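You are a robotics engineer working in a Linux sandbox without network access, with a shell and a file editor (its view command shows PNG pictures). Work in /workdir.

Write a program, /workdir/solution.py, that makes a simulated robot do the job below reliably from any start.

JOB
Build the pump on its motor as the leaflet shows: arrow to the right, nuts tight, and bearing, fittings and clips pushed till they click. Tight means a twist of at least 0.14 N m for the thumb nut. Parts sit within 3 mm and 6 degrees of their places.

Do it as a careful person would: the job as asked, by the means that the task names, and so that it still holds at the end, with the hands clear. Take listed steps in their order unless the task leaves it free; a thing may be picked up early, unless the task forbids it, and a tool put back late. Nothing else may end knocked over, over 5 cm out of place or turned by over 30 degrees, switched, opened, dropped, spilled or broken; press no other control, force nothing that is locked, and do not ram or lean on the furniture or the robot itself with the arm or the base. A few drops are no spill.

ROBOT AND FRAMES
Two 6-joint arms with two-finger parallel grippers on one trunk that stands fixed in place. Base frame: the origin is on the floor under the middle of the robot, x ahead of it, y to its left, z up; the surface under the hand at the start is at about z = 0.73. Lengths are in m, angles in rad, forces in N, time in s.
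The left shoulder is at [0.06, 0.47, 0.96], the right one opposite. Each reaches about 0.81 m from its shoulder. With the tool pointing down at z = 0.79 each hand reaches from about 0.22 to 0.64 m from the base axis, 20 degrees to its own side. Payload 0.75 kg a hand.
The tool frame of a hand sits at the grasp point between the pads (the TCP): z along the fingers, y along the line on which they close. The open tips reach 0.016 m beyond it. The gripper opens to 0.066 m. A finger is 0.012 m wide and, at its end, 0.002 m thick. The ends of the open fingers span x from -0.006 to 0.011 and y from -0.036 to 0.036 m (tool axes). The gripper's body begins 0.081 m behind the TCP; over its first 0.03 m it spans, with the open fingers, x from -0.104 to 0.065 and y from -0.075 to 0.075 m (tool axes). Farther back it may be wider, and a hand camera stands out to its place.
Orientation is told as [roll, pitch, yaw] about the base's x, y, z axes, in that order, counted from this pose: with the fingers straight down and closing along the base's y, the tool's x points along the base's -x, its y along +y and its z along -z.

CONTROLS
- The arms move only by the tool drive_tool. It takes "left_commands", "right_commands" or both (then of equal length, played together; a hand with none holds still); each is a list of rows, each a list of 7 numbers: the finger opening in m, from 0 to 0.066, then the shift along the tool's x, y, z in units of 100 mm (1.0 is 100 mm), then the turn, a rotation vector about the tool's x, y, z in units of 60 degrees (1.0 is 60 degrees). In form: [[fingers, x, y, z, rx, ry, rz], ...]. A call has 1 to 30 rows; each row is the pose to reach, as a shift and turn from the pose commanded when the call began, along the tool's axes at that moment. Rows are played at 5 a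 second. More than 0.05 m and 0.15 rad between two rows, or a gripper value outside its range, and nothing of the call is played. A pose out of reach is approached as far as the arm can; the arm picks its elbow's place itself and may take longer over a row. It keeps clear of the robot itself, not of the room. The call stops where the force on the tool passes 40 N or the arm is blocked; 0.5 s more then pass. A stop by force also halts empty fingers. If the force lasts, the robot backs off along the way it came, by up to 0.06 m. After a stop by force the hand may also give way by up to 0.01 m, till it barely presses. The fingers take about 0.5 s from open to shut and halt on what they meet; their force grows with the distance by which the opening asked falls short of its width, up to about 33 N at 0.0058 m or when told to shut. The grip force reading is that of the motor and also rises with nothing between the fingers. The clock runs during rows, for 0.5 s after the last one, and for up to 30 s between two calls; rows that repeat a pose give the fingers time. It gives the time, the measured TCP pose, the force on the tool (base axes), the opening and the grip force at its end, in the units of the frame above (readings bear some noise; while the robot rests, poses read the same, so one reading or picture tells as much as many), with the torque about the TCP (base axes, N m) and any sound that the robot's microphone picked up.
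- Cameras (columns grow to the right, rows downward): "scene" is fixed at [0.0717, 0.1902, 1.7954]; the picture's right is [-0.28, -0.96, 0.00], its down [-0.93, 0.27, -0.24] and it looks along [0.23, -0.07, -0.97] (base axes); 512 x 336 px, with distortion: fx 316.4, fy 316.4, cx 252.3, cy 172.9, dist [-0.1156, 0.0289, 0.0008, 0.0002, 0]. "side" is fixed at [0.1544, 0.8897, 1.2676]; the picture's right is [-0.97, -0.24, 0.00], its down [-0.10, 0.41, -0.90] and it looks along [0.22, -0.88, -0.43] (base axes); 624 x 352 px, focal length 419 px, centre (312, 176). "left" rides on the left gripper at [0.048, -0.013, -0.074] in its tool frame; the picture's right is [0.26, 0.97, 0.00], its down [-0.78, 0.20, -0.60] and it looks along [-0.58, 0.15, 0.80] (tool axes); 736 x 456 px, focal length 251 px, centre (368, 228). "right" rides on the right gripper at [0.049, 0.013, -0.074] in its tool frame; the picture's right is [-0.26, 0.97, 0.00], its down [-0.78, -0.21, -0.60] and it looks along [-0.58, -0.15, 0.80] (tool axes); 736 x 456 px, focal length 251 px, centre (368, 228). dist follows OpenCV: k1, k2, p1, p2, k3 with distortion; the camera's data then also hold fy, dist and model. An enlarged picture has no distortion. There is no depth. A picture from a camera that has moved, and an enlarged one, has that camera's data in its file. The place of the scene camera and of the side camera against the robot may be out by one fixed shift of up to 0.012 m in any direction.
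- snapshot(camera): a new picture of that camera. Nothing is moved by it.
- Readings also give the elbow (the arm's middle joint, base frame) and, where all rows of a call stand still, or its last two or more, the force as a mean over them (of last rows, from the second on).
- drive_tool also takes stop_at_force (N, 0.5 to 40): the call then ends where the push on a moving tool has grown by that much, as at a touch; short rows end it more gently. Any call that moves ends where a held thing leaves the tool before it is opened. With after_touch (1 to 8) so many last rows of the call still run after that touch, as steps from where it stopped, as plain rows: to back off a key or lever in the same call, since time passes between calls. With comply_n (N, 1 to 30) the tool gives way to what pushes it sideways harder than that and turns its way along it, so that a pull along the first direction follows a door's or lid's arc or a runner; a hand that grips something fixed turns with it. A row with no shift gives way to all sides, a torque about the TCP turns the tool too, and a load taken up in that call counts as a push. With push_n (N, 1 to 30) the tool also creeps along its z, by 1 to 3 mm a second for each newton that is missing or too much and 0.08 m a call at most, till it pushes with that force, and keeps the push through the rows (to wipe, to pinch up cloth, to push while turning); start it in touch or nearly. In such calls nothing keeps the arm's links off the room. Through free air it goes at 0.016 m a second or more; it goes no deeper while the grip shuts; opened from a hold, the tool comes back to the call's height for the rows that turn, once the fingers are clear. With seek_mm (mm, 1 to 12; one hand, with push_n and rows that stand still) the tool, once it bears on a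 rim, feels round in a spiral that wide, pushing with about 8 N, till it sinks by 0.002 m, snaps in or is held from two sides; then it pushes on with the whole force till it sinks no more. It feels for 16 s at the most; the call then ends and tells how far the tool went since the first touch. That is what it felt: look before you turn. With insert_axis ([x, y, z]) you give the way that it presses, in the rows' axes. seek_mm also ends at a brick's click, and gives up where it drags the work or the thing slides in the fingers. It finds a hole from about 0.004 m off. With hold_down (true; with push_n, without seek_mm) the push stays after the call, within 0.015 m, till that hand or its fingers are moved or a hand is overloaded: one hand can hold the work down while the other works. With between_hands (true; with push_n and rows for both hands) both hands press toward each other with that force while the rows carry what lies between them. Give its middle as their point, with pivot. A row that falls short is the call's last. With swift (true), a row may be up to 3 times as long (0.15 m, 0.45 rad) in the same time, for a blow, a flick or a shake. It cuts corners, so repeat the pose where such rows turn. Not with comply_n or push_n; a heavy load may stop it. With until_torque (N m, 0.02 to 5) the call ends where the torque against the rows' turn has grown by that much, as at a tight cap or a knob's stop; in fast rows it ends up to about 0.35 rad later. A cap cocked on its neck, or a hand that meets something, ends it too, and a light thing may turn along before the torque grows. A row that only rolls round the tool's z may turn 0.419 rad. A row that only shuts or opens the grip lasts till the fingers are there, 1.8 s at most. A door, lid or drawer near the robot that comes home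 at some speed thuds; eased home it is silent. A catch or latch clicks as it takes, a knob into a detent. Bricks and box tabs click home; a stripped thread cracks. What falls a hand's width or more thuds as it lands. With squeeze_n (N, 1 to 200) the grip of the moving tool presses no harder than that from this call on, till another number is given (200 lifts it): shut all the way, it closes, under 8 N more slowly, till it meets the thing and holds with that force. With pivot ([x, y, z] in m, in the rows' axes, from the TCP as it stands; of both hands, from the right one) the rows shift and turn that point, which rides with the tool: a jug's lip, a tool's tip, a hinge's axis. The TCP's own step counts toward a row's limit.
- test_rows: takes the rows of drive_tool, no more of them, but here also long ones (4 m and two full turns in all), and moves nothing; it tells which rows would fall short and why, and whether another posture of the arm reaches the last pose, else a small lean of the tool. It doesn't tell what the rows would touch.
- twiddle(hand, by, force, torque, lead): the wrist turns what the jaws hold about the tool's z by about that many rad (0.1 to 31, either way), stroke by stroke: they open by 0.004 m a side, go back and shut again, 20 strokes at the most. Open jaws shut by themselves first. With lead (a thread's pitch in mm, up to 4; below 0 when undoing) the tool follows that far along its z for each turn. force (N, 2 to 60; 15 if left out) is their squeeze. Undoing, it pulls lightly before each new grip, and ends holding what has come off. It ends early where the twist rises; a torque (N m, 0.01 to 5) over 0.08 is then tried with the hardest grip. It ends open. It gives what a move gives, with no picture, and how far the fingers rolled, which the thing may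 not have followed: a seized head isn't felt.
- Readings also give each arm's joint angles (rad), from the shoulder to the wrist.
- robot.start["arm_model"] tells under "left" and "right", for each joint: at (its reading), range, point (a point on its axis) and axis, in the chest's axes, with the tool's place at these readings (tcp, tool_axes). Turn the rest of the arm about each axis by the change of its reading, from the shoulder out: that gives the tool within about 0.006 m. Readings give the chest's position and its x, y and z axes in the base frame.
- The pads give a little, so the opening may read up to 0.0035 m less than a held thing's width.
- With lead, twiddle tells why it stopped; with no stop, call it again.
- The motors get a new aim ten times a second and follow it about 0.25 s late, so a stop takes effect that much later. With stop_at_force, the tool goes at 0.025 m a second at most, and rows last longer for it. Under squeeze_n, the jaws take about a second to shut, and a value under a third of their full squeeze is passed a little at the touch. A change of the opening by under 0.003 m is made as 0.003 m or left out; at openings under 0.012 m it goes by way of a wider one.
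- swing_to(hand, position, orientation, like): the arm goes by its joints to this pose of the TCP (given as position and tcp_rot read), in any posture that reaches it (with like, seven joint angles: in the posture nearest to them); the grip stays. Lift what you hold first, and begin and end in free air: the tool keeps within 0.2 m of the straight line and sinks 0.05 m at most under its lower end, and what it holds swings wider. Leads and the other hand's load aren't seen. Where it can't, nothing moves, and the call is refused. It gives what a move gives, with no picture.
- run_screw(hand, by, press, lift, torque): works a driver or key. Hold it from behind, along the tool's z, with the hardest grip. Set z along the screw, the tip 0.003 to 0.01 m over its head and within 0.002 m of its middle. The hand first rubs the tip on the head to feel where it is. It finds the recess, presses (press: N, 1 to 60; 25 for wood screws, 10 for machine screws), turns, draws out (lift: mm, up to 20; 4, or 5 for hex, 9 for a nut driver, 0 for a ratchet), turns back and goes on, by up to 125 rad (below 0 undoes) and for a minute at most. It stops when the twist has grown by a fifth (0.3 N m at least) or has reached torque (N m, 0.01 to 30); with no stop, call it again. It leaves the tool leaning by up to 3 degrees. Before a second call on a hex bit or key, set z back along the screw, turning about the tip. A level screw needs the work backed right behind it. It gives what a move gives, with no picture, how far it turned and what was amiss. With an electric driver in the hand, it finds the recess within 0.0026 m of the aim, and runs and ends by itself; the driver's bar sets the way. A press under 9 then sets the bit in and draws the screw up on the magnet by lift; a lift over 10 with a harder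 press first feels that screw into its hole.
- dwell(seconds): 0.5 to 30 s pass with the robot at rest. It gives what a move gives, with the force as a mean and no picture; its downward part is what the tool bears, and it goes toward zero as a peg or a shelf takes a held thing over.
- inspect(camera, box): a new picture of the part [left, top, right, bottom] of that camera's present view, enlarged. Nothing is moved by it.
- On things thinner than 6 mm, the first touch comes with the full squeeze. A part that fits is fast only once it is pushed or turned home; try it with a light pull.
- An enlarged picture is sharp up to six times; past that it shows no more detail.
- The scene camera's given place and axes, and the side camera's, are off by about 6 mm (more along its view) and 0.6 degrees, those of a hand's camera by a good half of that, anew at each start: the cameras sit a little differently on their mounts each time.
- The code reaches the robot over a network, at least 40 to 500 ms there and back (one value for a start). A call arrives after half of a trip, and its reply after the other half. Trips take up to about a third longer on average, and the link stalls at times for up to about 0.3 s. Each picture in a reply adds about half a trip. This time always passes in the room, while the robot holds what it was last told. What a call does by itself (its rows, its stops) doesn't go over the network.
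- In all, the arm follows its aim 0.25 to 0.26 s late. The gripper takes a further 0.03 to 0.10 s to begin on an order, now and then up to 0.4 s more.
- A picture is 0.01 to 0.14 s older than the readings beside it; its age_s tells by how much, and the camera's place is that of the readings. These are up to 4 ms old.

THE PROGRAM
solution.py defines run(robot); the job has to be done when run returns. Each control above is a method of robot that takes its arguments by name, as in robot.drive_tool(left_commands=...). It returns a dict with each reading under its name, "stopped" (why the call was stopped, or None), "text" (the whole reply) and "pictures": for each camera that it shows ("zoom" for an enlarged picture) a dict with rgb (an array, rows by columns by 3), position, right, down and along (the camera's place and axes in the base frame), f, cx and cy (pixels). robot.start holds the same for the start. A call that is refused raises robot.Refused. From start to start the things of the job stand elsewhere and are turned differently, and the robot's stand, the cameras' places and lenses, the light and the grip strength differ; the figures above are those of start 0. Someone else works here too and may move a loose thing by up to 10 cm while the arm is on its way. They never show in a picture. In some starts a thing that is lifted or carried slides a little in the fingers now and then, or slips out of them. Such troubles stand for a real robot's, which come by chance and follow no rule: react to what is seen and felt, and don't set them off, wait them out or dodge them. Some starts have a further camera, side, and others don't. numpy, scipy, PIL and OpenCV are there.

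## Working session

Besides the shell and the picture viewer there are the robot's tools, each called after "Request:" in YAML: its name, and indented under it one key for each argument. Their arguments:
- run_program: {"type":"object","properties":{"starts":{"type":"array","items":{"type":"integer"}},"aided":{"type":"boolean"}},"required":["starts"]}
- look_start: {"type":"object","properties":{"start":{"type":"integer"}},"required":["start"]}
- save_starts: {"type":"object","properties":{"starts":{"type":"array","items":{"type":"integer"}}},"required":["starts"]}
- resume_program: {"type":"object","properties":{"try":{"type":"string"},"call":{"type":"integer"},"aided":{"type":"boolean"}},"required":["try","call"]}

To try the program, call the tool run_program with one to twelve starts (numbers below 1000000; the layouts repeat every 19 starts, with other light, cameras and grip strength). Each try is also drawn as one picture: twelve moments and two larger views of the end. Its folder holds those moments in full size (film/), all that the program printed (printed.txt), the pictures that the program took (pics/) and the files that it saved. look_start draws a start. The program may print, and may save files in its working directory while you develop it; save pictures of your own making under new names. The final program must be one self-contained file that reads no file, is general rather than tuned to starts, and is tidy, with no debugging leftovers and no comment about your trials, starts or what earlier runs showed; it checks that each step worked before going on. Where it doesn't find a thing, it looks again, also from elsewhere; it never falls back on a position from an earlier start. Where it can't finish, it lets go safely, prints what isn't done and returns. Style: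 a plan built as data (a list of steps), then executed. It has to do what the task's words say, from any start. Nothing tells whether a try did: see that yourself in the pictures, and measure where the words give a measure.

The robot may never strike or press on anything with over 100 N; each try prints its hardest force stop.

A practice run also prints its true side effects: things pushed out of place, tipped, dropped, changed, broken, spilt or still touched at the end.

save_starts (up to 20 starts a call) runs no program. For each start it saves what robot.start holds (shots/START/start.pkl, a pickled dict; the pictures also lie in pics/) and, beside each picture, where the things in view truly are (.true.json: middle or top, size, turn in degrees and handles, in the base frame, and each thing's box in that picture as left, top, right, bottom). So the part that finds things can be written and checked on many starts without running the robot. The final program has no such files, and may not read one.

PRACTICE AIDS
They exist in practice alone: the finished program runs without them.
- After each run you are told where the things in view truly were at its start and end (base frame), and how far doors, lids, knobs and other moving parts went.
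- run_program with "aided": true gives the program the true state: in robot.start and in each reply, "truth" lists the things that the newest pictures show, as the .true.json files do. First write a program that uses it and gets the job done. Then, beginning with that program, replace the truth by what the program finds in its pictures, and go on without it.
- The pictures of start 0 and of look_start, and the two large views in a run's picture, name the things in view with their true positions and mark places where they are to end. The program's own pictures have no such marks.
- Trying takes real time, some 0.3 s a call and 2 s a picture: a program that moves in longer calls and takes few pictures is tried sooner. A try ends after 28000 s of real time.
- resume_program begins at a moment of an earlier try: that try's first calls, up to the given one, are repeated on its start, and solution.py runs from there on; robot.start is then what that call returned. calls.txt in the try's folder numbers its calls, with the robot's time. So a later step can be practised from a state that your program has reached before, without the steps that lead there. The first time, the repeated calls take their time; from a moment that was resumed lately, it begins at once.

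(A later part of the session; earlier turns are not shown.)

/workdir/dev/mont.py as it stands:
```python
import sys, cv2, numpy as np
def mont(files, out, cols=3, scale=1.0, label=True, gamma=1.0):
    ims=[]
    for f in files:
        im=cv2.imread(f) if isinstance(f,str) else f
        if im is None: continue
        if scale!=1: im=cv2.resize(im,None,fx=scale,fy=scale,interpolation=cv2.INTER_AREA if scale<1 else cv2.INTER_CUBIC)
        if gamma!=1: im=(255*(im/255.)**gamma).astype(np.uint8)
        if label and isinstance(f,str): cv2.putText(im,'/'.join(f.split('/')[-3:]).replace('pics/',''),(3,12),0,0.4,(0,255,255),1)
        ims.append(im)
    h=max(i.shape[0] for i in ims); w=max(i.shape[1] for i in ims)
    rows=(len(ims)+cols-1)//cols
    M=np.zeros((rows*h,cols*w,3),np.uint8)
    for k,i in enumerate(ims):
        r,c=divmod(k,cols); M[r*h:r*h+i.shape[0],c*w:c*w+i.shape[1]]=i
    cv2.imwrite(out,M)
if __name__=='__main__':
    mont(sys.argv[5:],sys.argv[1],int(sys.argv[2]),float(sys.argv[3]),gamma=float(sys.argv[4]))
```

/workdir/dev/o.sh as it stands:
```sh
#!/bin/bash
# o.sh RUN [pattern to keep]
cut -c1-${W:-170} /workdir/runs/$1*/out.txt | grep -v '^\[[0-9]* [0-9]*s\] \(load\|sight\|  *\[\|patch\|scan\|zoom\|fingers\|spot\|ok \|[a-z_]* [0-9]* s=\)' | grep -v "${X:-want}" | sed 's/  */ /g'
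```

```bash
cd /workdir; X='want' W=200 dev/o.sh 036 | head -120; cat dev/o1.txt
```

```text
[422 0s] STEP thumb nut 1
[422 0s] LEG thumb nut left 22 True 0.01 [395.36 -42.4 736.3 ] [483.11 167.78 889.57]
[428 9s] miss [ 9.03 -0.97 26.77]
[430 11s] miss [ 0.88 -0.46 -0.66]
[431 12s] grip 0.018 32.8
[433 15s] held [ 0.68 0.42 -0.16 -0.28 0.49 0.12] [ 1.56 -0.03 -0.81 -0.3 0.47 0.13]
[436 26s] J [-2.4 0. 23.2 2.4 0.5 0. ] F [ 3. -2. -0.] [([0.484, 0.172, 0.921], 162.0, 0)]
[438 29s] J [-0.4 -2.2 18.8 0.3 0.1 -0. ] F [-2. 3. -2.] [([0.483, 0.174, 0.916], 162.0, 2)]
[440 32s] J [-0.3 0.6 12.2 0.1 0.1 0. ] F [ 2. -2. -1.] [([0.482, 0.172, 0.909], 161.0, 2)]
[442 36s] J [ 0.3 0.2 4.2 2.1 0.1 -0. ] F [ 2. -3. 3.] [([0.482, 0.172, 0.902], 161.0, 0)]
[445 48s] pull 35 0.028807854793089227 [ -5.3 2.5 -17. ] [([0.482, 0.172, 0.901], -81.0, 0)]
[448 54s] STROKES left 0.0 48
[456 69s] twist 0.97 [7.] [-0.4 -0.1 -0.9] [([0.482, 0.172, 0.901], 175.0, 0)]
[457 73s] twist 1.26 [-1.01] [0.6 0.7 0.1] [([0.482, 0.172, 0.901], 70.0, 0)]
[458 77s] twist 1.56 [5.98] [ 0.5 0.5 -0.8] [([0.482, 0.172, 0.9], -35.0, 0)]
[459 78s] twist 1.59 [0.03] [-0.4 0.6 -0.6] [([0.482, 0.172, 0.9], -49.0, 0)]
[465 91s] twist 1.89 [5.01] [-2.4 0.5 0.2] [([0.482, 0.172, 0.9], -151.0, 0)]
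[466 95s] twist 2.18 [6.96] [ 0.8 -0.3 4.7] [([0.482, 0.172, 0.9], 104.0, 0)]
[467 100s] twist 2.47 [-0.97] [-1.4 0.6 -0.6] [([0.482, 0.172, 0.9], 0.0, 0)]
[468 102s] twist 2.51 [5.01] [ 2. -1.1 -0.7] [([0.482, 0.172, 0.9], -14.0, 0)]
[474 117s] twist 2.8 [2.98] [-0.4 0.7 -0.3] [([0.482, 0.172, 0.899], -116.0, 0)]
[475 123s] twist 3.09 [5.04] [-0.2 -0.6 0.2] [([0.482, 0.172, 0.899], 140.0, 0)]
[476 129s] twist 3.38 [3.] [ 0.6 0.7 -0.2] [([0.482, 0.172, 0.899], 36.0, 0)]
[477 132s] twist 3.42 [5.99] [-0.3 0.5 1.2] [([0.482, 0.172, 0.899], 22.0, 0)]
[483 149s] twist 3.71 [6.98] [-0.8 1.5 -0.2] [([0.482, 0.172, 0.899], -82.0, 0)]
[484 155s] twist 4.01 [0.03] [-0.9 0.1 -0.8] [([0.482, 0.172, 0.898], 174.0, 0)]
[485 161s] twist 4.3 [4.01] [-3.9 2.9 0.3] [([0.482, 0.172, 0.898], 69.0, 0)]
[486 163s] twist 4.34 [1.96] [-3.9 2.8 0.7] [([0.482, 0.172, 0.898], 55.0, 0)]
[492 180s] twist 4.63 [3.95] [-0.6 -1. 1.6] [([0.482, 0.172, 0.898], -50.0, 0)]
[493 186s] twist 4.92 [4.99] [-1.5 0. 1.9] [([0.482, 0.172, 0.898], -155.0, 0)]
[494 192s] twist 5.21 [5.99] [ 0.9 -0.9 2.1] [([0.482, 0.172, 0.898], 100.0, 0)]
[495 194s] twist 5.25 [6.04] [ 2.1 -0.6 0.1] [([0.482, 0.172, 0.897], 86.0, 0)]
[503 213s] twist 5.54 [4.04] [ 1.1 0.9 -0.9] [([0.482, 0.172, 0.897], -18.0, 0)]
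[504 216s] twist 5.62 [7.08] [-1.3 0.8 0.4] [([0.482, 0.172, 0.897], -46.0, 0)]
[505 219s] twist 5.7 [7.09] [-3.1 1.4 1.9] [([0.482, 0.172, 0.897], -74.0, 0)]
[506 225s] twist 5.77 [5.1] [-3.1 1.8 -1.3] [([0.482, 0.172, 0.897], -102.0, 0)]
[507 233s] twist 5.85 [10.9] [ 0.6 -1.1 4. ] [([0.482, 0.172, 0.897], -130.0, 0)]
[508 239s] twist 5.93 [12.98] [ 0.6 -0.3 1.8] [([0.482, 0.172, 0.897], -158.0, 0)]
[510 247s] twist 5.93 [12.98 8.99 4.99] [ 0.6 -0.3 1.8] [([0.482, 0.172, 0.897], -158.0, 0)]
[518 269s] twist 6.01 [21.03] [0.4 1.1 0.4] [([0.482, 0.172, 0.897], -180.0, 0)]
[520 276s] twist 6.01 [21.03 13.02 10. ] [0.4 1.1 0.4] [([0.482, 0.172, 0.897], -180.0, 0)]
[525 292s] twist 6.09 [25.] [-0.6 0.5 -0.1] [([0.482, 0.172, 0.897], 179.0, 0)]
[527 299s] twist 6.09 [25. 16.01 11. ] [-0.6 0.5 -0.1] [([0.482, 0.172, 0.897], 179.0, 0)]
[532 312s] twist 6.16 [20.98] [ 0.6 -0.1 0.4] [([0.482, 0.172, 0.897], 177.0, 0)]
[534 319s] twist 6.16 [20.98 11.98 12.99] [ 0.6 -0.1 0.4] [([0.482, 0.172, 0.897], 177.0, 0)]
[539 332s] twist 6.24 [19.98] [-0.1 -0.1 -0.1] [([0.482, 0.172, 0.897], 177.0, 0)]
[541 341s] twist 6.24 [19.98 10.97 8.97] [-0.1 -0.1 -0.1] [([0.482, 0.172, 0.897], 177.0, 0)]
[548 358s] twist 6.32 [17.08] [-0.8 0. 0.5] [([0.482, 0.172, 0.897], 176.0, 0)]
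[550 365s] twist 6.32 [17.08 16.09 12.1 ] [-0.8 0. 0.5] [([0.482, 0.172, 0.897], 176.0, 0)]
[555 379s] twist 6.4 [12.98] [0.7 0.3 2.3] [([0.482, 0.172, 0.897], 175.0, 0)]
[557 387s] twist 6.4 [12.98 9.99 11.98] [0.7 0.3 2.3] [([0.482, 0.172, 0.897], 175.0, 0)]
[562 401s] twist 6.47 [19.99] [0.5 0.2 0.9] [([0.482, 0.172, 0.897], 175.0, 0)]
[564 410s] twist 6.47 [19.99 12.99 10.98] [0.5 0.2 0.9] [([0.482, 0.172, 0.897], 174.0, 0)]
[569 423s] twist 6.55 [14.01] [-0.6 0.5 -0.9] [([0.482, 0.172, 0.897], 174.0, 0)]
[571 432s] twist 6.55 [14.01 9.03 8.03] [-0.6 0.5 -0.9] [([0.482, 0.172, 0.897], 174.0, 0)]
[576 445s] twist 6.63 [14.02] [0.5 0.2 0.8] [([0.482, 0.172, 0.897], 174.0, 0)]
[578 454s] twist 6.63 [14.02 12.01 9.05] [0.5 0.2 0.8] [([0.482, 0.172, 0.897], 174.0, 0)]
[583 467s] twist 6.71 [12.02] [ 1.1 -0.2 -0.5] [([0.482, 0.172, 0.897], 174.0, 0)]
[584 472s] twist 6.79 [11.] [ 0. 0.6 -0.3] [([0.482, 0.172, 0.897], 173.0, 0)]
[585 477s] twist 6.86 [13.99] [-0.1 0.3 -0.3] [([0.482, 0.172, 0.897], 173.0, 0)]
[587 483s] twist 6.86 [13.99 8. 6.99] [-0.1 0.3 -0.3] [([0.482, 0.172, 0.897], 173.0, 0)]
[592 498s] twist 6.94 [14.] [0. 0.9 0.6] [([0.482, 0.172, 0.897], 173.0, 0)]
[594 506s] twist 6.94 [14. 9.01 3.01] [0. 0.9 0.6] [([0.482, 0.172, 0.897], 173.0, 0)]
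[599 520s] twist 7.02 [9.99] [-0.9 0.6 0.3] [([0.482, 0.172, 0.897], 172.0, 0)]
[600 525s] twist 7.1 [8.06] [-1.1 0.3 -0.5] [([0.482, 0.172, 0.897], 172.0, 0)]
[601 531s] twist 7.17 [13.] [-0.4 -0.1 3.9] [([0.482, 0.172, 0.897], 172.0, 0)]
[603 537s] twist 7.17 [13. 12.02 10.99] [-0.4 -0.1 3.9] [([0.482, 0.172, 0.897], 172.0, 0)]
[608 551s] twist 7.25 [8.] [-0.5 0.1 -0.1] [([0.482, 0.172, 0.897], 172.0, 0)]
[609 556s] twist 7.33 [7.98] [0. 1.3 0.5] [([0.482, 0.172, 0.897], 171.0, 0)]
[610 561s] twist 7.41 [15.98] [-2. 0.1 -0.3] [([0.482, 0.172, 0.897], 171.0, 0)]
[612 567s] twist 7.41 [15.98 9.98 11.99] [-2. 0.1 -0.3] [([0.482, 0.172, 0.897], 171.0, 0)]
[617 580s] twist 7.49 [11.02] [-0.2 0.4 -0.3] [([0.482, 0.172, 0.897], 171.0, 0)]
[618 585s] twist 7.56 [13.05] [1.3 0.2 1.4] [([0.482, 0.172, 0.897], 171.0, 0)]
[620 591s] twist 7.56 [13.05 11.02 11.03] [1.3 0.2 1.4] [([0.482, 0.172, 0.897], 171.0, 0)]
[625 603s] twist 7.64 [9.01] [-1.4 0.4 0.5] [([0.482, 0.172, 0.897], 170.0, 0)]
[626 608s] twist 7.72 [15.03] [-0.1 0.9 -3.5] [([0.482, 0.172, 0.897], 170.0, 0)]
[628 615s] twist 7.72 [15.03 1.99 3.96] [-0.1 0.9 -3.5] [([0.482, 0.172, 0.897], 170.0, 0)]
[633 627s] twist 7.8 [9.07] [-0.9 1.6 -0.3] [([0.482, 0.172, 0.897], 170.0, 0)]
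[634 631s] twist 7.87 [16.01] [-0.4 0.3 -0.6] [([0.482, 0.172, 0.897], 170.0, 0)]
[636 637s] twist 7.87 [16.01 9.01 9. ] [-0.4 0.3 -0.6] [([0.482, 0.172, 0.897], 170.0, 0)]
[641 649s] twist 7.95 [10.] [-0.4 0.1 -0.4] [([0.482, 0.172, 0.897], 169.0, 0)]
[642 653s] twist 8.03 [17.01] [-1.4 1.1 0.7] [([0.482, 0.172, 0.897], 169.0, 0)]
[644 658s] twist 8.03 [17.01 9. 11.01] [-1.4 1.1 0.7] [([0.482, 0.172, 0.897], 169.0, 0)]
[649 669s] twist 8.11 [13.] [-1.5 0.4 -0.4] [([0.482, 0.172, 0.897], 169.0, 0)]
[651 674s] twist 8.11 [13. 10.09 5.06] [-1.5 0.4 -0.4] [([0.482, 0.172, 0.897], 169.0, 0)]
[656 685s] twist 8.19 [10.04] [-1.7 0.2 0.1] [([0.482, 0.172, 0.897], 169.0, 0)]
[657 689s] twist 8.26 [13.01] [-0.4 0.1 1.9] [([0.482, 0.172, 0.897], 169.0, 0)]
[659 694s] twist 8.26 [13.01 10.96 8.97] [-0.4 0.1 1.9] [([0.482, 0.172, 0.897], 169.0, 0)]
[664 704s] twist 8.34 [10.98] [-1.6 0.5 -0.1] [([0.482, 0.172, 0.897], 168.0, 0)]
[665 708s] twist 8.42 [10.98] [-2.7 0.8 0.7] [([0.482, 0.172, 0.897], 168.0, 0)]
[666 712s] twist 8.5 [20.06] [-1.2 0.1 -0.4] [([0.482, 0.172, 0.897], 168.0, 0)]
[668 716s] twist 8.5 [20.06 10.05 14.09] [-1.2 0.1 -0.4] [([0.482, 0.172, 0.897], 168.0, 0)]
[673 727s] twist 8.57 [13.99] [-0.4 0.1 -0.3] [([0.482, 0.172, 0.897], 168.0, 0)]
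[675 732s] twist 8.57 [13.99 7.03 10.02] [-0.4 0.1 -0.3] [([0.482, 0.172, 0.897], 168.0, 0)]
[677 734s] SETBACK the thumb nut 1 doesn't get tight
[678 735s] SAVED setback1 call 678 clock None
[678 737s] STROKES left 0.0 48
[680 739s] SETBACK the thumb nut 1 doesn't get tight
[681 739s] SAVED setback2 call 681 clock None
[681 742s] STROKES left 0.0 48
[683 744s] SETBACK the thumb nut 1 doesn't get tight
[684 744s] SAVED setback3 call 684 clock None
[684 744s] FAILED the thumb nut 1 doesn't get tight
LEG bearing left 38 True 1.7 [349. -15. 737.] [463.868  -4.905 822.   ]
LEG bearing housing left 30 True 0.43 [259. 318. 741.] [463.868  -4.905 822.   ]
LEG diaphragm left 22 True 1.38 [614.  382.  735.5] [463.868  -4.905 842.   ]
LEG valve plate left 30 True 0.73 [376. 145. 736.] [463.868  -4.905 848.   ]
LEG cartridge left 38 True 2.34 [541. 153. 739.] [479.868  -4.905 852.   ]
LEG cartridge left 22 True 1.11 [295. 192. 739.] [463.868  11.095 852.   ]
LEG cartridge right 38 True 2.34 [248. 166. 739.] [463.868 -20.905 852.   ]
LEG cartridge right 52 True 4.7 [386.  -7. 736.] [447.868  -4.905 852.   ]
LEG cover left 30 True 0.24 [270. -81. 745.] [463.868  -4.905 860.   ]
LEG thumb nut left 22 True 0.01 [ 363. -102.  737.] [485.868  17.095 890.   ]
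LEG thumb nut right 15 True 0.02 [ 477. -168.  737.] [441.868 -26.905 890.   ]
LEG thumb nut right 22 True 0.12 [ 410. -110.  737.] [441.868  17.095 890.   ]
LEG thumb nut right 22 True 0.17 [ 344. -186.  737.] [485.868 -26.905 890.   ]
LEG fitting right -82 True 0.91 [ 311.    -244.     742.003] [463.868 -34.905 875.   ]
LEG fitting left -98 True 3.06 [505.    257.    742.003] [463.868  25.095 875.   ]
LEG clip right 52 False 5.37 [ 561.  -210.   736.5] [ 378. -138.  730.]
LEG clip right 15 True 1.54 [ 378. -138.  747.] [463.868 -44.905 866.   ]
LEG clip right 52 False 5.51 [ 400.  -300.   736.5] [378.  124.5 730. ]
LEG clip left 15 True 1.74 [378.  124.5 747. ] [463.868  35.095 866.   ]
0 [ 0.46 -0.  ] bear:l38/0>38/0=1.7 (r38/0 w12) hous:l30/0>30/0=0.4 (r23/0 w44) diap:l23/0>23/0=1.4 (r15/0 w10) plat:l30/0>30/0=0.7 (l23/0 w10) cart:l38/0>38/0=2.3 (r23/0 w2) cart:l23/0>23/0=1.1 (l15/0 w2) cart:r38/0>38/0=2.3 (r15/0 w2) cart:r-38/0>52/0=4.7 (r15/0 w2) cove:l30/0>30/0=0.2 (l30/0 w10) nut:l22/0>23/0=0.0[105 0 0 0 84 112 126 126] nut:r15/0>15/0=0.0[154 0 105 147 161 161 168 168] nut:r23/0>23/0=0.1[112 0 28 126 140 154 154 161] nut:r23/0>23/0=0.2[119 0 0 28 105 126 133 140] fitt:r8/-30>8/0=0.9 (nopush) fitt:l-8/30>-8/30=3.1 (nopush) clip:r-38/-0>>r15/0>15/0=1.5 (r15/0 w17) clip:r-38/-0>>l15/0>15/0=1.7 (l23/0 w17) 11s
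LEG bearing left 38 True 1.34 [194.  88. 737.] [409.488 -95.454 822.   ]
LEG bearing housing left 38 True 0.49 [434.  31. 741.] [409.488 -95.454 822.   ]
LEG diaphragm left 30 True 2.11 [464.  152.  735.5] [409.488 -95.454 842.   ]
LEG valve plate left 38 True 1.03 [564. 182. 736.] [409.488 -95.454 848.   ]
LEG cartridge right 0 True 0.34 [285. -61. 739.] [425.488 -95.454 852.   ]
LEG cartridge left 38 True 1.7 [501. -20. 739.] [409.488 -79.454 852.   ]
LEG cartridge left 15 False 2.45 [532.  83. 739.] [388.5  19.5 730. ]
LEG cartridge right 7 True 0.44 [388.5  19.5 739. ] [ 409.488 -111.454  852.   ]
LEG cartridge left 52 True 4.68 [392. 136. 736.] [393.488 -95.454 852.   ]
LEG cover right 7 True 0.22 [296.  26. 745.] [409.488 -95.454 860.   ]
LEG thumb nut right 15 True 0.02 [ 530. -204.  737.] [431.488 -73.454 890.   ]
LEG thumb nut right 15 True 0.07 [ 479. -282.  737.] [ 387.488 -117.454  890.   ]
LEG thumb nut right 15 True 0.1 [ 388. -226.  737.] [387.488 -73.454 890.   ]
LEG thumb nut right 15 True 0.15 [ 230. -190.  737.] [ 431.488 -117.454  890.   ]
LEG fitting right -90 True 0.67 [ 320.    -326.     742.003] [ 409.488 -125.454  875.   ]
LEG fitting left -82 True 1.01 [465.    268.    742.003] [409.488 -65.454 875.   ]
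LEG clip right 98 False 6.47 [ 562.  -321.   736.5] [ 361.  -243.   736.5]
LEG clip right 52 False 4.39 [ 378.  -243.   736.5] [ 378. -327.  730.]
LEG clip right 0 True 0.78 [ 378. -327.  747.] [ 409.488 -135.454  866.   ]
LEG clip right 98 False 6.66 [ 400.  -300.   736.5] [ 361.579 -236.9    736.5  ]
LEG clip right 52 False 4.4 [ 378.  -232.5  736.5] [ 378.  -316.5  730. ]
LEG clip right 7 True 0.8 [ 378.  -316.5  747. ] [409.488 -55.454 866.   ]
1 [ 0.41 -0.1 ] bear:l38/0>38/0=1.3 (l38/0 w12) hous:l38/0>38/0=0.5 (r7/0 w44) diap:l30/0>30/0=2.1 (r15/0 w10) plat:l38/0>38/0=1.0 (r-0/0 w10) cart:r-0/0>-0/0=0.3 (r-0/0 w2) cart:l38/0>38/0=1.7 (r-0/0 w2) cart:l15/0>>r7/0>7/0=0.4 (r-0/0 w2) cart:l-38/0>52/0=4.7 (r-0/0 w2) cove:r7/0>7/0=0.2 (r-0/0 w10) nut:r15/0>15/0=0.0[245 336 336 266 231 217 210 203] nut:r15/0>15/0=0.1[329 336 336 329 329 336 315 140] nut:r15/0>15/0=0.1[336 336 336 336 322 266 245 238] nut:r15/0>15/0=0.1[336 336 336 336 329 273 252 238] fitt:r-0/-30>-0/0=0.7 (nopush) fitt:l8/-30>8/30=1.0 (nopush) clip:r8/-0>>r-38/-0>>r-0/0>-0/0=0.8 (r-0/0 w17) clip:r8/-0>>r-38/-0>>r7/0>7/0=0.8 (r7/0 w17) 22s
LEG bearing left 38 True 1.44 [452. 323. 737.] [446.383 145.469 822.   ]
LEG bearing housing left 15 True 0.07 [539. 272. 741.] [446.383 145.469 822.   ]
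LEG diaphragm left 15 True 0.58 [596.  185.  735.5] [446.383 145.469 842.   ]
LEG valve plate left 0 True 0.34 [334. 124. 736.] [446.383 145.469 848.   ]
LEG cartridge left 0 True 0.35 [383. 250. 739.] [462.383 145.469 852.   ]
LEG cartridge left 7 True 0.44 [612. 266. 739.] [446.383 161.469 852.   ]
LEG cartridge left 7 True 0.43 [637. 387. 739.] [446.383 129.469 852.   ]
LEG cartridge left 7 True 0.57 [302. 295. 739.] [430.383 145.469 852.   ]
LEG cover right 7 False 3.41 [ 449. -280.  745.] [ 441.  -127.5  730. ]
LEG cover left 38 True 1.23 [ 441.  -127.5  745. ] [446.383 145.469 860.   ]
LEG thumb nut left 22 True 0.01 [398. -41. 737.] [468.383 167.469 890.   ]
LEG thumb nut left 15 True 0.02 [336.  19. 737.] [424.383 123.469 890.   ]
LEG thumb nut left 15 True 0.05 [284.  38. 737.] [424.383 167.469 890.   ]
LEG thumb nut left 30 True 0.24 [503. -36. 737.] [468.383 123.469 890.   ]
LEG fitting left 90 True 0.71 [409.    529.    742.003] [446.383 115.469 875.   ]
LEG fitting left -82 True 0.88 [ 335.    -130.     742.003] [446.383 175.469 875.   ]
LEG clip right -142 False 8.31 [569.  -13.  736.5] [ 369.5   -299.722  736.5  ]
LEG clip right 52 False 4.34 [ 378.  -285.   736.5] [378.   -1.5 730. ]
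LEG clip left 7 True 0.7 [378.   -1.5 747. ] [446.383 105.469 866.   ]
LEG clip left 60 False 5.24 [ 400.  -100.   736.5] [378. 282. 730.]
LEG clip left 0 True 0.91 [378. 282. 747.] [446.383 185.469 866.   ]
2 [0.45 0.15] bear:l38/0>38/0=1.4 (l38/0 w12) hous:l15/0>15/0=0.1 (l15/0 w44) diap:l15/0>15/0=0.6 (l15/0 w10) plat:l-0/0>-0/0=0.3 (l-0/0 w10) cart:l-0/0>-0/0=0.3 (l-0/0 w2) cart:l7/0>7/0=0.4 (l-0/0 w2) cart:l7/0>7/0=0.4 (l-0/0 w2) cart:l7/0>7/0=0.6 (l-0/0 w2) cove:r7/0>>l38/0>38/0=1.2 (l-0/0 w10) nut:l23/0>23/0=0.0[294 336 336 336 336 280 259 245] nut:l15/0>15/0=0.0[336 336 336 336 336 294 266 126] nut:l15/0>15/0=0.1[336 336 336 336 336 336 336 147] nut:l30/0>30/0=0.2[217 336 336 308 252 231 217 210] fitt:l0/30>-0/-0=0.7 (nopush) fitt:l8/30>8/0=0.9 (nopush) clip:r38/-0>>r-38/-0>>l7/0>7/0=0.7 (l7/0 w17) clip:l-30/-0>>l-0/0>-0/0=0.9 (l7/0 w17) 18s
LEG bearing left 38 True 2.05 [365. 119. 737.] [412.216   8.921 822.   ]
LEG bearing housing left 15 True 0.1 [276.  59. 741.] [412.216   8.921 822.   ]
LEG diaphragm left -7 True 1.29 [246.  406.  735.5] [412.216   8.921 842.   ]
LEG valve plate left 15 True 0.38 [252. 193. 736.] [412.216   8.921 848.   ]
< truncated lines 174-373 >
...52 True 3.72 [374. 346. 736.] [434.452 153.158 852.   ]
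LEG cover left 22 True 3.52 [514.  22. 745.] [450.452 153.158 860.   ]
LEG thumb nut left 15 True 0.02 [373.  27. 737.] [472.452 175.158 890.   ]
LEG thumb nut left 15 True 0.02 [297. -47. 737.] [428.452 131.158 890.   ]
LEG thumb nut left 15 True 0.08 [273.  72. 737.] [428.452 175.158 890.   ]
LEG thumb nut left 38 True 0.57 [459. -93. 737.] [472.452 131.158 890.   ]
LEG fitting left 90 True 0.68 [435.    587.    742.003] [450.452 123.158 875.   ]
LEG fitting left -75 True 1.12 [ 324.    -110.     742.003] [450.452 183.158 875.   ]
LEG clip right 52 False 4.62 [400.  -60.  736.5] [378.   19.5 730. ]
LEG clip left 7 True 0.71 [378.   19.5 747. ] [450.452 113.158 866.   ]
LEG clip left 60 False 5.22 [ 400.  -100.   736.5] [378. 282. 730.]
LEG clip left 7 True 0.8 [378. 282. 747.] [450.452 193.158 866.   ]
12 [0.45 0.15] bear:l38/0>38/0=1.5 (l38/0 w12) hous:l15/0>15/0=0.1 (l15/0 w44) diap:l7/0>7/0=0.5 (l15/0 w10) plat:l-0/0>-0/0=0.4 (l-0/0 w10) cart:l-0/0>-0/0=0.3 (l-0/0 w2) cart:l7/0>7/0=0.5 (l-0/0 w2) cart:l15/0>15/0=2.6 (l-0/0 w2) cart:l-38/0>52/0=3.7 (l-0/0 w2) cove:l23/0>23/0=3.5 (l-0/0 w10) nut:l15/0>15/0=0.0[336 336 336 336 336 287 259 245] nut:l15/0>15/0=0.0[336 336 336 336 336 301 266 126] nut:l15/0>15/0=0.1[329 336 329 329 329 329 329 140] nut:l38/0>38/0=0.6[105 336 336 315 259 231 217 210] fitt:l0/30>-0/-0=0.7 (nopush) fitt:l15/30>15/0=1.1 (nopush) clip:r-38/-0>>l7/0>7/0=0.7 (l7/0 w17) clip:l-30/-0>>l7/0>7/0=0.8 (l7/0 w17) 17s
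LEG bearing left 38 True 1.4 [329. -82. 737.] [460.526 -43.998 822.   ]
LEG bearing housing left 38 True 0.48 [632. 327. 741.] [460.526 -43.998 822.   ]
LEG diaphragm left 30 True 1.94 [279.  244.  735.5] [460.526 -43.998 842.   ]
LEG valve plate right 15 True 0.33 [273.  27. 736.] [460.526 -43.998 848.   ]
LEG cartridge right 22 True 1.21 [276. 129. 739.] [476.526 -43.998 852.   ]
LEG cartridge right 22 True 1.36 [ 516. -140.  739.] [460.526 -27.998 852.   ]
LEG cartridge left 15 False 2.85 [512.  75. 739.] [378.  72. 730.]
LEG cartridge right 15 True 0.82 [378.  72. 739.] [460.526 -59.998 852.   ]
LEG cartridge left 22 True 2.17 [290. 336. 739.] [444.526 -43.998 852.   ]
LEG cover right 22 True 0.17 [ 503. -305.  745.] [460.526 -43.998 860.   ]
LEG thumb nut right 22 True 0.16 [ 361. -139.  737.] [482.526 -21.998 890.   ]
LEG thumb nut right 15 True 0.1 [ 387. -224.  737.] [438.526 -65.998 890.   ]
LEG thumb nut right 15 True 0.12 [ 241. -104.  737.] [438.526 -21.998 890.   ]
LEG thumb nut right 15 True 0.14 [ 243. -166.  737.] [482.526 -65.998 890.   ]
LEG fitting right -90 True 0.63 [ 310.    -329.     742.003] [460.526 -73.998 875.   ]
LEG fitting left -90 True 0.91 [469.    383.    742.003] [460.526 -13.998 875.   ]
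LEG clip right 52 False 4.52 [ 513.  -189.   736.5] [ 378.  -169.5  730. ]
LEG clip right 7 True 0.7 [ 378.  -169.5  747. ] [460.526 -83.998 866.   ]
LEG clip right 52 False 6.08 [ 400.  -300.   736.5] [ 378.  -211.5  730. ]
LEG clip right 22 True 2.5 [ 378.  -211.5  747. ] [460.526  -3.998 866.   ]
13 [ 0.46 -0.04] bear:l38/0>38/0=1.4 (l38/0 w12) hous:l38/0>38/0=0.5 (r15/0 w44) diap:l30/0>30/0=1.9 (r15/0 w10) plat:r15/0>15/0=0.3 (r7/0 w10) cart:r22/0>22/0=1.2 (r15/0 w2) cart:r23/0>23/0=1.4 (r15/0 w2) cart:l15/0>>r15/0>15/0=0.8 (r7/0 w2) cart:l23/0>23/0=2.2 (r7/0 w2) cove:r23/0>23/0=0.2 (r-15/0 w10) nut:r23/0>23/0=0.2[119 0 0 14 98 119 133 140] nut:r15/0>15/0=0.1[224 336 322 231 217 203 196 196] nut:r15/0>15/0=0.1[154 0 91 140 154 161 168 168] nut:r15/0>15/0=0.1[154 0 105 147 154 161 168 168] fitt:r-0/-30>-0/0=0.6 (nopush) fitt:l-0/-30>-0/30=0.9 (nopush) clip:r-38/-0>>r7/0>7/0=0.7 (r7/0 w17) clip:r-38/-0>>r23/0>23/0=2.5 (r23/0 w17) 11s
LEG bearing left -30 True 2.44 [232. 484. 737.] [416.868 201.177 822.   ]
LEG bearing housing left 15 True 0.19 [304. 292. 741.] [416.868 201.177 822.   ]
LEG diaphragm left 0 True 0.34 [480.  481.  735.5] [416.868 201.177 842.   ]
LEG valve plate left 7 True 0.72 [243. 580. 736.] [416.868 201.177 848.   ]
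LEG cartridge left 0 True 0.35 [327. 141. 739.] [432.868 201.177 852.   ]
LEG cartridge left 7 True 0.52 [369. 295. 739.] [416.868 217.177 852.   ]
LEG cartridge left 7 True 0.52 [320. 218. 739.] [416.868 185.177 852.   ]
LEG cartridge left 7 True 0.89 [225. 369. 739.] [400.868 201.177 852.   ]
LEG cover left 30 True 5.2 [557.  21. 745.] [416.868 201.177 860.   ]
LEG thumb nut left 15 True 0.09 [442.  90. 737.] [438.868 223.177 890.   ]
LEG thumb nut left 15 True 0.09 [245.  -3. 737.] [394.868 179.177 890.   ]
LEG thumb nut left 15 True 0.11 [273. 124. 737.] [394.868 223.177 890.   ]
LEG thumb nut left 15 True 0.13 [391. 104. 737.] [438.868 179.177 890.   ]
LEG fitting left 90 True 0.63 [353.    620.    742.003] [416.868 171.177 875.   ]
LEG fitting right 90 False 3.66 [ 395.    -123.     742.003] [391.5    48.617 742.003]
LEG fitting left -90 True 0.67 [378.     72.    742.003] [416.868 231.177 875.   ]
LEG clip left -82 False 6.75 [445.   27.  736.5] [365.979 332.979 736.5  ]
LEG clip left 52 False 4.37 [378.  345.  736.5] [378.   -1.5 730. ]
LEG clip left 7 True 0.68 [378.   -1.5 747. ] [416.868 161.177 866.   ]
LEG clip left 52 False 4.47 [ 400.  -100.   736.5] [378. -12. 730.]
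LEG clip left 7 True 0.67 [378. -12. 747.] [416.868 241.177 866.   ]
14 [0.42 0.2 ] bear:l-30/0>-30/0=2.4 (l38/0 w12) hous:l15/0>15/0=0.2 (l15/0 w44) diap:l-0/0>-0/0=0.3 (l15/0 w10) plat:l7/0>7/0=0.7 (l-0/0 w10) cart:l-0/0>-0/0=0.4 (l-0/0 w2) cart:l7/0>7/0=0.5 (l-0/0 w2) cart:l7/0>7/0=0.5 (l-0/0 w2) cart:l7/0>7/0=0.9 (l-0/0 w2) cove:l30/0>30/0=5.2 (l-0/0 w10) nut:l15/0>15/0=0.1[336 336 336 336 336 336 336 161] nut:l15/0>15/0=0.1[336 336 336 336 336 336 336 161] nut:l15/0>15/0=0.1[329 336 336 329 329 329 329 161] nut:l15/0>15/0=0.1[329 336 329 329 329 329 329 140] fitt:l0/30>-0/-0=0.6 (nopush) fitt:r0/30>>l-0/30>-0/0=0.7 (nopush) clip:l8/-0>>l-38/-0>>l7/0>7/0=0.7 (l7/0 w17) clip:l-38/-0>>l7/0>7/0=0.7 (l7/0 w17) 20s
LEG bearing right 38 True 1.43 [302. -48. 737.] [ 498.636 -194.849  822.   ]
LEG bearing housing right 15 True 0.11 [ 333. -119.  741.] [ 498.636 -194.849  822.   ]
LEG diaphragm right 7 True 0.54 [ 654.  -390.   735.5] [ 498.636 -194.849  842.   ]
LEG valve plate left 30 False 2.79 [667. 196. 736.] [378.  72. 730.]
LEG valve plate right 22 True 0.39 [378.  72. 736.] [ 498.636 -194.849  848.   ]
LEG cartridge right 0 True 0.35 [360. -24. 739.] [ 514.636 -194.849  852.   ]
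LEG cartridge right 0 True 0.45 [ 441. -101.  739.] [ 498.636 -178.849  852.   ]
LEG cartridge right 30 True 1.53 [324. 156. 739.] [ 498.636 -210.849  852.   ]
LEG cover right 15 True 0.19 [ 391. -562.  745.] [ 498.636 -194.849  860.   ]
LEG thumb nut right 15 True 0.02 [ 613. -307.  737.] [ 520.636 -172.849  890.   ]
LEG thumb nut right 15 True 0.03 [ 551. -357.  737.] [ 476.636 -216.849  890.   ]
LEG thumb nut right 15 True 0.13 [ 360. -259.  737.] [ 476.636 -172.849  890.   ]
LEG thumb nut right 15 True 0.16 [ 326. -385.  737.] [ 520.636 -216.849  890.   ]
LEG fitting right -90 True 0.64 [ 407.    -379.     742.003] [ 498.636 -224.849  875.   ]
LEG fitting left -90 False 3.7 [437.    215.    742.003] [391.5    80.117 742.003]
LEG fitting right 98 True 0.71 [378.    103.5   742.003] [ 498.636 -164.849  875.   ]
LEG clip right 52 False 4.88 [ 500.  -374.   736.5] [378. -96. 730.]
LEG clip right 7 True 0.67 [378. -96. 747.] [ 498.636 -234.849  866.   ]
LEG clip right 98 False 6.46 [ 400.  -300.   736.5] [ 378.  -239.   736.5]
LEG clip right 52 False 4.29 [ 378.  -222.   736.5] [378. -96. 730.]
LEG clip right 7 True 0.67 [378. -96. 747.] [ 498.636 -154.849  866.   ]
15 [ 0.5  -0.19] bear:r38/0>38/0=1.4 (r38/0 w12) hous:r15/0>15/0=0.1 (r7/0 w44) diap:r7/0>7/0=0.5 (r15/0 w10) plat:l30/0>>r23/0>23/0=0.4 (r-0/0 w10) cart:r-0/0>-0/0=0.3 (r-0/0 w2) cart:r-0/0>-0/0=0.4 (r-0/0 w2) cart:r30/0>30/0=1.5 (r-0/0 w2) cart:FAIL (r-0/0 w2) cove:r15/0>15/0=0.2 (r-0/0 w10) nut:r15/0>15/0=0.0[231 336 336 245 224 210 203 203] nut:r15/0>15/0=0.0[329 336 336 329 329 336 294 133] nut:r15/0>15/0=0.1[336 336 336 336 336 280 252 238] nut:r15/0>15/0=0.2[308 336 336 336 280 252 231 224] fitt:r-0/-30>-0/0=0.6 (nopush) fitt:l-0/-30>>r8/-30>8/-0=0.7 (nopush) clip:r-38/-0>>r7/0>7/0=0.7 (r-0/0 w17) clip:r8/-0>>r-38/-0>>r7/0>7/0=0.7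 (r-0/0 w17) 19s
LEG bearing left 38 True 1.34 [229. 113. 737.] [412.116 -83.633 822.   ]
LEG bearing housing right 15 True 0.17 [ 263. -192.  741.] [412.116 -83.633 822.   ]
LEG diaphragm right 15 True 1.58 [554.  -69.  735.5] [412.116 -83.633 842.   ]
LEG valve plate left 38 True 1.03 [456. 103. 736.] [412.116 -83.633 848.   ]
LEG cartridge right 0 True 0.34 [285. -28. 739.] [428.116 -83.633 852.   ]
LEG cartridge right 7 True 0.45 [315.  63. 739.] [412.116 -67.633 852.   ]
LEG cartridge right 7 True 0.5 [239. -25. 739.] [412.116 -99.633 852.   ]
LEG cover right 15 True 0.08 [ 502. -270.  745.] [412.116 -83.633 860.   ]
LEG thumb nut right 15 True 0.09 [ 419. -228.  737.] [434.116 -61.633 890.   ]
LEG thumb nut right 7 True 0.1 [284. -78. 737.] [ 390.116 -105.633  890.   ]
LEG thumb nut right 15 True 0.12 [ 352. -214.  737.] [390.116 -61.633 890.   ]
LEG thumb nut right 15 True 0.13 [ 397. -305.  737.] [ 434.116 -105.633  890.   ]
LEG fitting right -90 True 0.64 [ 304.    -285.     742.003] [ 412.116 -113.633  875.   ]
LEG fitting left -90 True 0.92 [347.    321.    742.003] [412.116 -53.633 875.   ]
LEG clip right 52 False 4.31 [ 344.  -417.   736.5] [ 378. -285.  730.]
LEG clip right 7 True 0.73 [ 378. -285.  747.] [ 412.116 -123.633  866.   ]
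LEG clip right 98 False 6.88 [ 400.  -300.   736.5] [ 361.579 -226.4    736.5  ]
LEG clip right 52 False 4.38 [ 378.  -222.   736.5] [ 378. -306.  730.]
LEG clip right 7 True 0.76 [ 378. -306.  747.] [412.116 -43.633 866.   ]
16 [ 0.41 -0.08] bear:l38/0>38/0=1.3 (l38/0 w12) hous:r15/0>15/0=0.2 (r7/0 w44) diap:r15/0>15/0=1.6 (r15/0 w10) plat:l38/0>38/0=1.0 (r-0/0 w10) cart:r-0/0>-0/0=0.3 (r-0/0 w2) cart:r7/0>7/0=0.5 (r-0/0 w2) cart:r7/0>7/0=0.5 (r-0/0 w2) cart:FAIL (r-0/0 w2) cove:r15/0>15/0=0.1 (r-0/0 w10) nut:r15/0>15/0=0.1[217 336 322 231 210 203 196 196] nut:r7/0>7/0=0.1[336 336 336 336 336 336 287 133] nut:r15/0>15/0=0.1[308 336 336 336 280 245 231 224] nut:r15/0>15/0=0.1[329 336 336 336 287 252 238 224] fitt:r-0/-30>-0/0=0.6 (nopush) fitt:l-0/-30>-0/30=0.9 (nopush) clip:r-38/-0>>r7/0>7/0=0.7 (r-0/0 w17) clip:r8/-0>>r-38/-0>>r7/0>7/0=0.8 (r7/0 w17) 20s
LEG bearing left 38 True 1.33 [445.  80. 737.] [465.348 -55.489 822.   ]
LEG bearing housing right 15 True 0.09 [ 581. -155.  741.] [465.348 -55.489 822.   ]
LEG diaphragm left 38 True 2.56 [299.  334.  735.5] [465.348 -55.489 842.   ]
LEG valve plate left 38 True 1.18 [553.  77. 736.] [465.348 -55.489 848.   ]
LEG cartridge right 22 True 1.14 [394.  77. 739.] [481.348 -55.489 852.   ]
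LEG cartridge right 22 True 1.26 [318. -79. 739.] [465.348 -39.489 852.   ]
LEG cartridge left 15 False 2.7 [492.  86. 739.] [378.  51. 730.]
LEG cartridge right 15 True 0.68 [378.  51. 739.] [465.348 -71.489 852.   ]
LEG cartridge left 30 True 2.28 [470. 240. 739.] [449.348 -55.489 852.   ]
LEG cover right -7 False 2.69 [ 271. -382.  745.] [ 399.  -316.5  730. ]
LEG cover right 15 True 0.15 [ 399.  -316.5  745. ] [465.348 -55.489 860.   ]
LEG thumb nut right 22 True 0.12 [358. -69. 737.] [487.348 -33.489 890.   ]
LEG thumb nut right 15 True 0.07 [ 376. -133.  737.] [443.348 -77.489 890.   ]
LEG thumb nut right 15 True 0.08 [ 437. -212.  737.] [443.348 -33.489 890.   ]
LEG thumb nut right 15 True 0.11 [ 384. -225.  737.] [487.348 -77.489 890.   ]
LEG fitting right -90 True 0.63 [ 297.    -277.     742.003] [465.348 -85.489 875.   ]
LEG fitting left -75 True 2.58 [519.    207.    742.003] [465.348 -25.489 875.   ]
LEG clip right 52 False 4.41 [ 537.  -242.   736.5] [ 378. -180.  730.]
LEG clip right 7 True 0.69 [ 378. -180.  747.] [465.348 -95.489 866.   ]
LEG clip right 52 False 5.84 [ 400.  -300.   736.5] [ 378.  -211.5  730. ]
LEG clip right 22 True 2.25 [ 378.  -211.5  747. ] [465.348 -15.489 866.   ]
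17 [ 0.47 -0.06] bear:l38/0>38/0=1.3 (l38/0 w12) hous:r15/0>15/0=0.1 (r7/0 w44) diap:l38/0>38/0=2.6 (r15/0 w10) plat:l38/0>38/0=1.2 (r7/0 w10) cart:r23/0>22/0=1.1 (r15/0 w2) cart:r23/0>23/0=1.3 (r15/0 w2) cart:l15/0>>r15/0>15/0=0.7 (r7/0 w2) cart:l30/0>30/0=2.3 (r7/0 w2) cove:r-7/0>>r15/0>15/0=0.2 (r-15/0 w10) nut:r23/0>23/0=0.1[126 0 0 56 112 126 140 140] nut:r15/0>15/0=0.1[238 336 336 252 224 210 210 196] nut:r15/0>15/0=0.1[161 0 133 161 168 168 168 168] nut:r15/0>15/0=0.1[168 0 140 161 168 168 168 168] fitt:r-0/-30>-0/0=0.6 (nopush) fitt:l15/30>15/30=2.6 (nopush) clip:r-38/-0>>r7/0>7/0=0.7 (r7/0 w17) clip:r-38/-0>>r23/0>23/0=2.2 (r23/0 w17) 11s
LEG bearing left 38 True 1.3 [333.  23. 737.] [416.209 -93.332 822.   ]
LEG bearing housing left 38 True 1.33 [248. 319. 741.] [416.209 -93.332 822.   ]
LEG diaphragm right 7 True 0.5 [255.    8.  735.5] [416.209 -93.332 842.   ]
LEG valve plate left 38 True 1.11 [541. 285. 736.] [416.209 -93.332 848.   ]
LEG cartridge right 7 True 0.55 [ 432. -189.  739.] [432.209 -93.332 852.   ]
LEG cartridge right 30 True 1.34 [276. 155. 739.] [416.209 -77.332 852.   ]
LEG cartridge left 15 False 2.52 [459. 244. 739.] [378.  30. 730.]
LEG cartridge right 7 True 0.45 [378.  30. 739.] [ 416.209 -109.332  852.   ]
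LEG cartridge left 30 True 2.28 [428. 266. 739.] [400.209 -93.332 852.   ]
LEG cover right 22 False 2.74 [572. -53. 745.] [ 399.  -379.5  730. ]
LEG cover right 15 True 0.16 [ 399.  -379.5  745. ] [416.209 -93.332 860.   ]
LEG thumb nut right 15 True 0.02 [ 563. -126.  737.] [438.209 -71.332 890.   ]
LEG thumb nut right 15 True 0.08 [ 445. -246.  737.] [ 394.209 -115.332  890.   ]
LEG thumb nut right 15 True 0.12 [ 401. -282.  737.] [394.209 -71.332 890.   ]
LEG thumb nut right 15 True 0.14 [ 338. -257.  737.] [ 438.209 -115.332  890.   ]
LEG fitting right -90 True 0.65 [ 306.    -338.     742.003] [ 416.209 -123.332  875.   ]
LEG fitting left -82 True 1.01 [426.    342.    742.003] [416.209 -63.332 875.   ]
LEG clip right 7 True 0.72 [ 488. -351.  747.] [ 416.209 -133.332  866.   ]
LEG clip right -75 False 7.06 [ 400.  -300.   736.5] [ 365.979 -209.979  736.5  ]
LEG clip right 52 False 4.48 [ 378.  -222.   736.5] [ 378.  -316.5  730. ]
LEG clip right 7 True 0.8 [ 378.  -316.5  747. ] [416.209 -53.332 866.   ]
18 [ 0.42 -0.09] bear:l38/0>38/0=1.3 (l38/0 w12) hous:l38/0>38/0=1.3 (r7/0 w44) diap:r7/0>7/0=0.5 (r15/0 w10) plat:l38/0>38/0=1.1 (r-0/0 w10) cart:r7/0>7/0=0.5 (r-0/0 w2) cart:r30/0>30/0=1.3 (r-0/0 w2) cart:l15/0>>r7/0>7/0=0.4 (r-0/0 w2) cart:l30/0>30/0=2.3 (r-0/0 w2) cove:r23/0>>r15/0>15/0=0.2 (r-0/0 w10) nut:r15/0>15/0=0.0[231 336 336 245 224 210 203 203] nut:r15/0>15/0=0.1[329 336 336 329 329 329 294 133] nut:r15/0>15/0=0.1[336 336 336 336 294 259 238 231] nut:r15/0>15/0=0.1[336 336 336 336 294 259 245 231] fitt:r-0/-30>-0/0=0.6 (nopush) fitt:l8/-30>8/30=1.0 (nopush) clip:r7/0>7/0=0.7 (r-0/0 w17) clip:r15/-0>>r-38/-0>>r7/0>7/0=0.8 (r7/0 w17) 20s
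```

```bash
cd /workdir; grep -v LEG dev/o1.txt | grep -c FAIL; grep -v LEG dev/o1.txt | grep FAIL | cut -c1-20; grep -l twiddle runs/*/calls.txt; grep -n 'sight' runs/036*/out.txt | sed -n '1,200p' | awk 'NR%3==0' | cut -c1-110 | tail -22; sed -n '510,530p' runs/036*/calls.txt | cut -c1-200
```

```text
2
15 [ 0.5  -0.19] bea
16 [ 0.41 -0.08] bea
runs/033_start2/calls.txt
7:[430 11s] sight 4 s=0.57 z=1.2 n=160 [400.32 -44.65 728.86]
19:[440 32s] sight 11 s=0.70 z=2.1 n=545 [460.85 147.68 731.87]
27:[454 65s] sight 15 s=0.63 z=1.3 n=1001 [461.32 146.81 731.79]
42:[481 141s] sight 18 s=0.62 z=2.2 n=1023 [461.63 146.96 732.76]
53:[501 205s] sight 21 s=0.61 z=1.2 n=990 [461.25 145.77 731.85]
65:[523 281s] sight 24 s=0.64 z=0.7 n=1008 [461.09 146.66 731.93]
74:[544 346s] sight 27 s=0.64 z=1.6 n=1015 [462.31 146.   731.67]
81:[560 391s] sight 30 s=0.65 z=1.5 n=1008 [461.85 146.1  732.86]
90:[581 459s] sight 33 s=0.64 z=0.9 n=991 [461.57 146.74 731.98]
103:[606 542s] sight 36 s=0.65 z=1.1 n=1000 [460.8 146.2 731.7]
116:[631 619s] sight 39 s=0.65 z=0.9 n=1014 [460.63 146.09 732.  ]
127:[654 678s] sight 42 s=0.64 z=1.5 n=993 [462.19 145.53 732.54]
510 881.3 s dwell
511 882.8 s drive_tool
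512 889.6 s drive_tool
513 891.8 s drive_tool
514 892.0 s inspect
515 894.1 s drive_tool
516 894.3 s inspect
517 896.1 s drive_tool
518 897.8 s drive_tool
519 899.0 s dwell
520 900.2 s dwell
521 901.5 s drive_tool
522 903.6 s drive_tool
523 903.8 s inspect
524 905.7 s drive_tool
525 907.4 s drive_tool
526 908.5 s dwell
527 909.7 s dwell
528 911.2 s drive_tool
529 913.3 s drive_tool
530 913.5 s inspect
```

```bash
cd /workdir; ls runs/036*/fits | tail -40 | tr '\n' ' '; python3 dev/mont.py dev/m.png 2 0.9 1 runs/036*/fits/0024_*.jpg runs/036*/fits/0033_*.jpg runs/036*/fits/0039_*.jpg $(ls runs/036*/fits/*setback* | head -1); grep -n -i -B3 -A12 twiddle runs/033_start2/out.txt | cut -c1-260 | head -60
```

```text
0008_load.jpg 0009_sight.jpg 0010_load.jpg 0011_sight.jpg 0012_load.jpg 0013_sight.jpg 0014_sight.jpg 0015_sight.jpg 0016_sight.jpg 0017_sight.jpg 0018_sight.jpg 0019_sight.jpg 0020_sight.jpg 0021_sight.jpg 0022_sight.jpg 0023_sight.jpg 0024_sight.jpg 0025_sight.jpg 0026_sight.jpg 0027_sight.jpg 0028_sight.jpg 0029_sight.jpg 0030_sight.jpg 0031_sight.jpg 0032_sight.jpg 0033_sight.jpg 0034_sight.jpg 0035_sight.jpg 0036_sight.jpg 0037_sight.jpg 0038_sight.jpg 0039_sight.jpg 0040_sight.jpg 0041_sight.jpg 0042_sight.jpg 0043_sight.jpg 0044_sight.jpg 0045_side_setback.jpg 0046_side_setback.jpg 0047_side_setback.jpg 
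```

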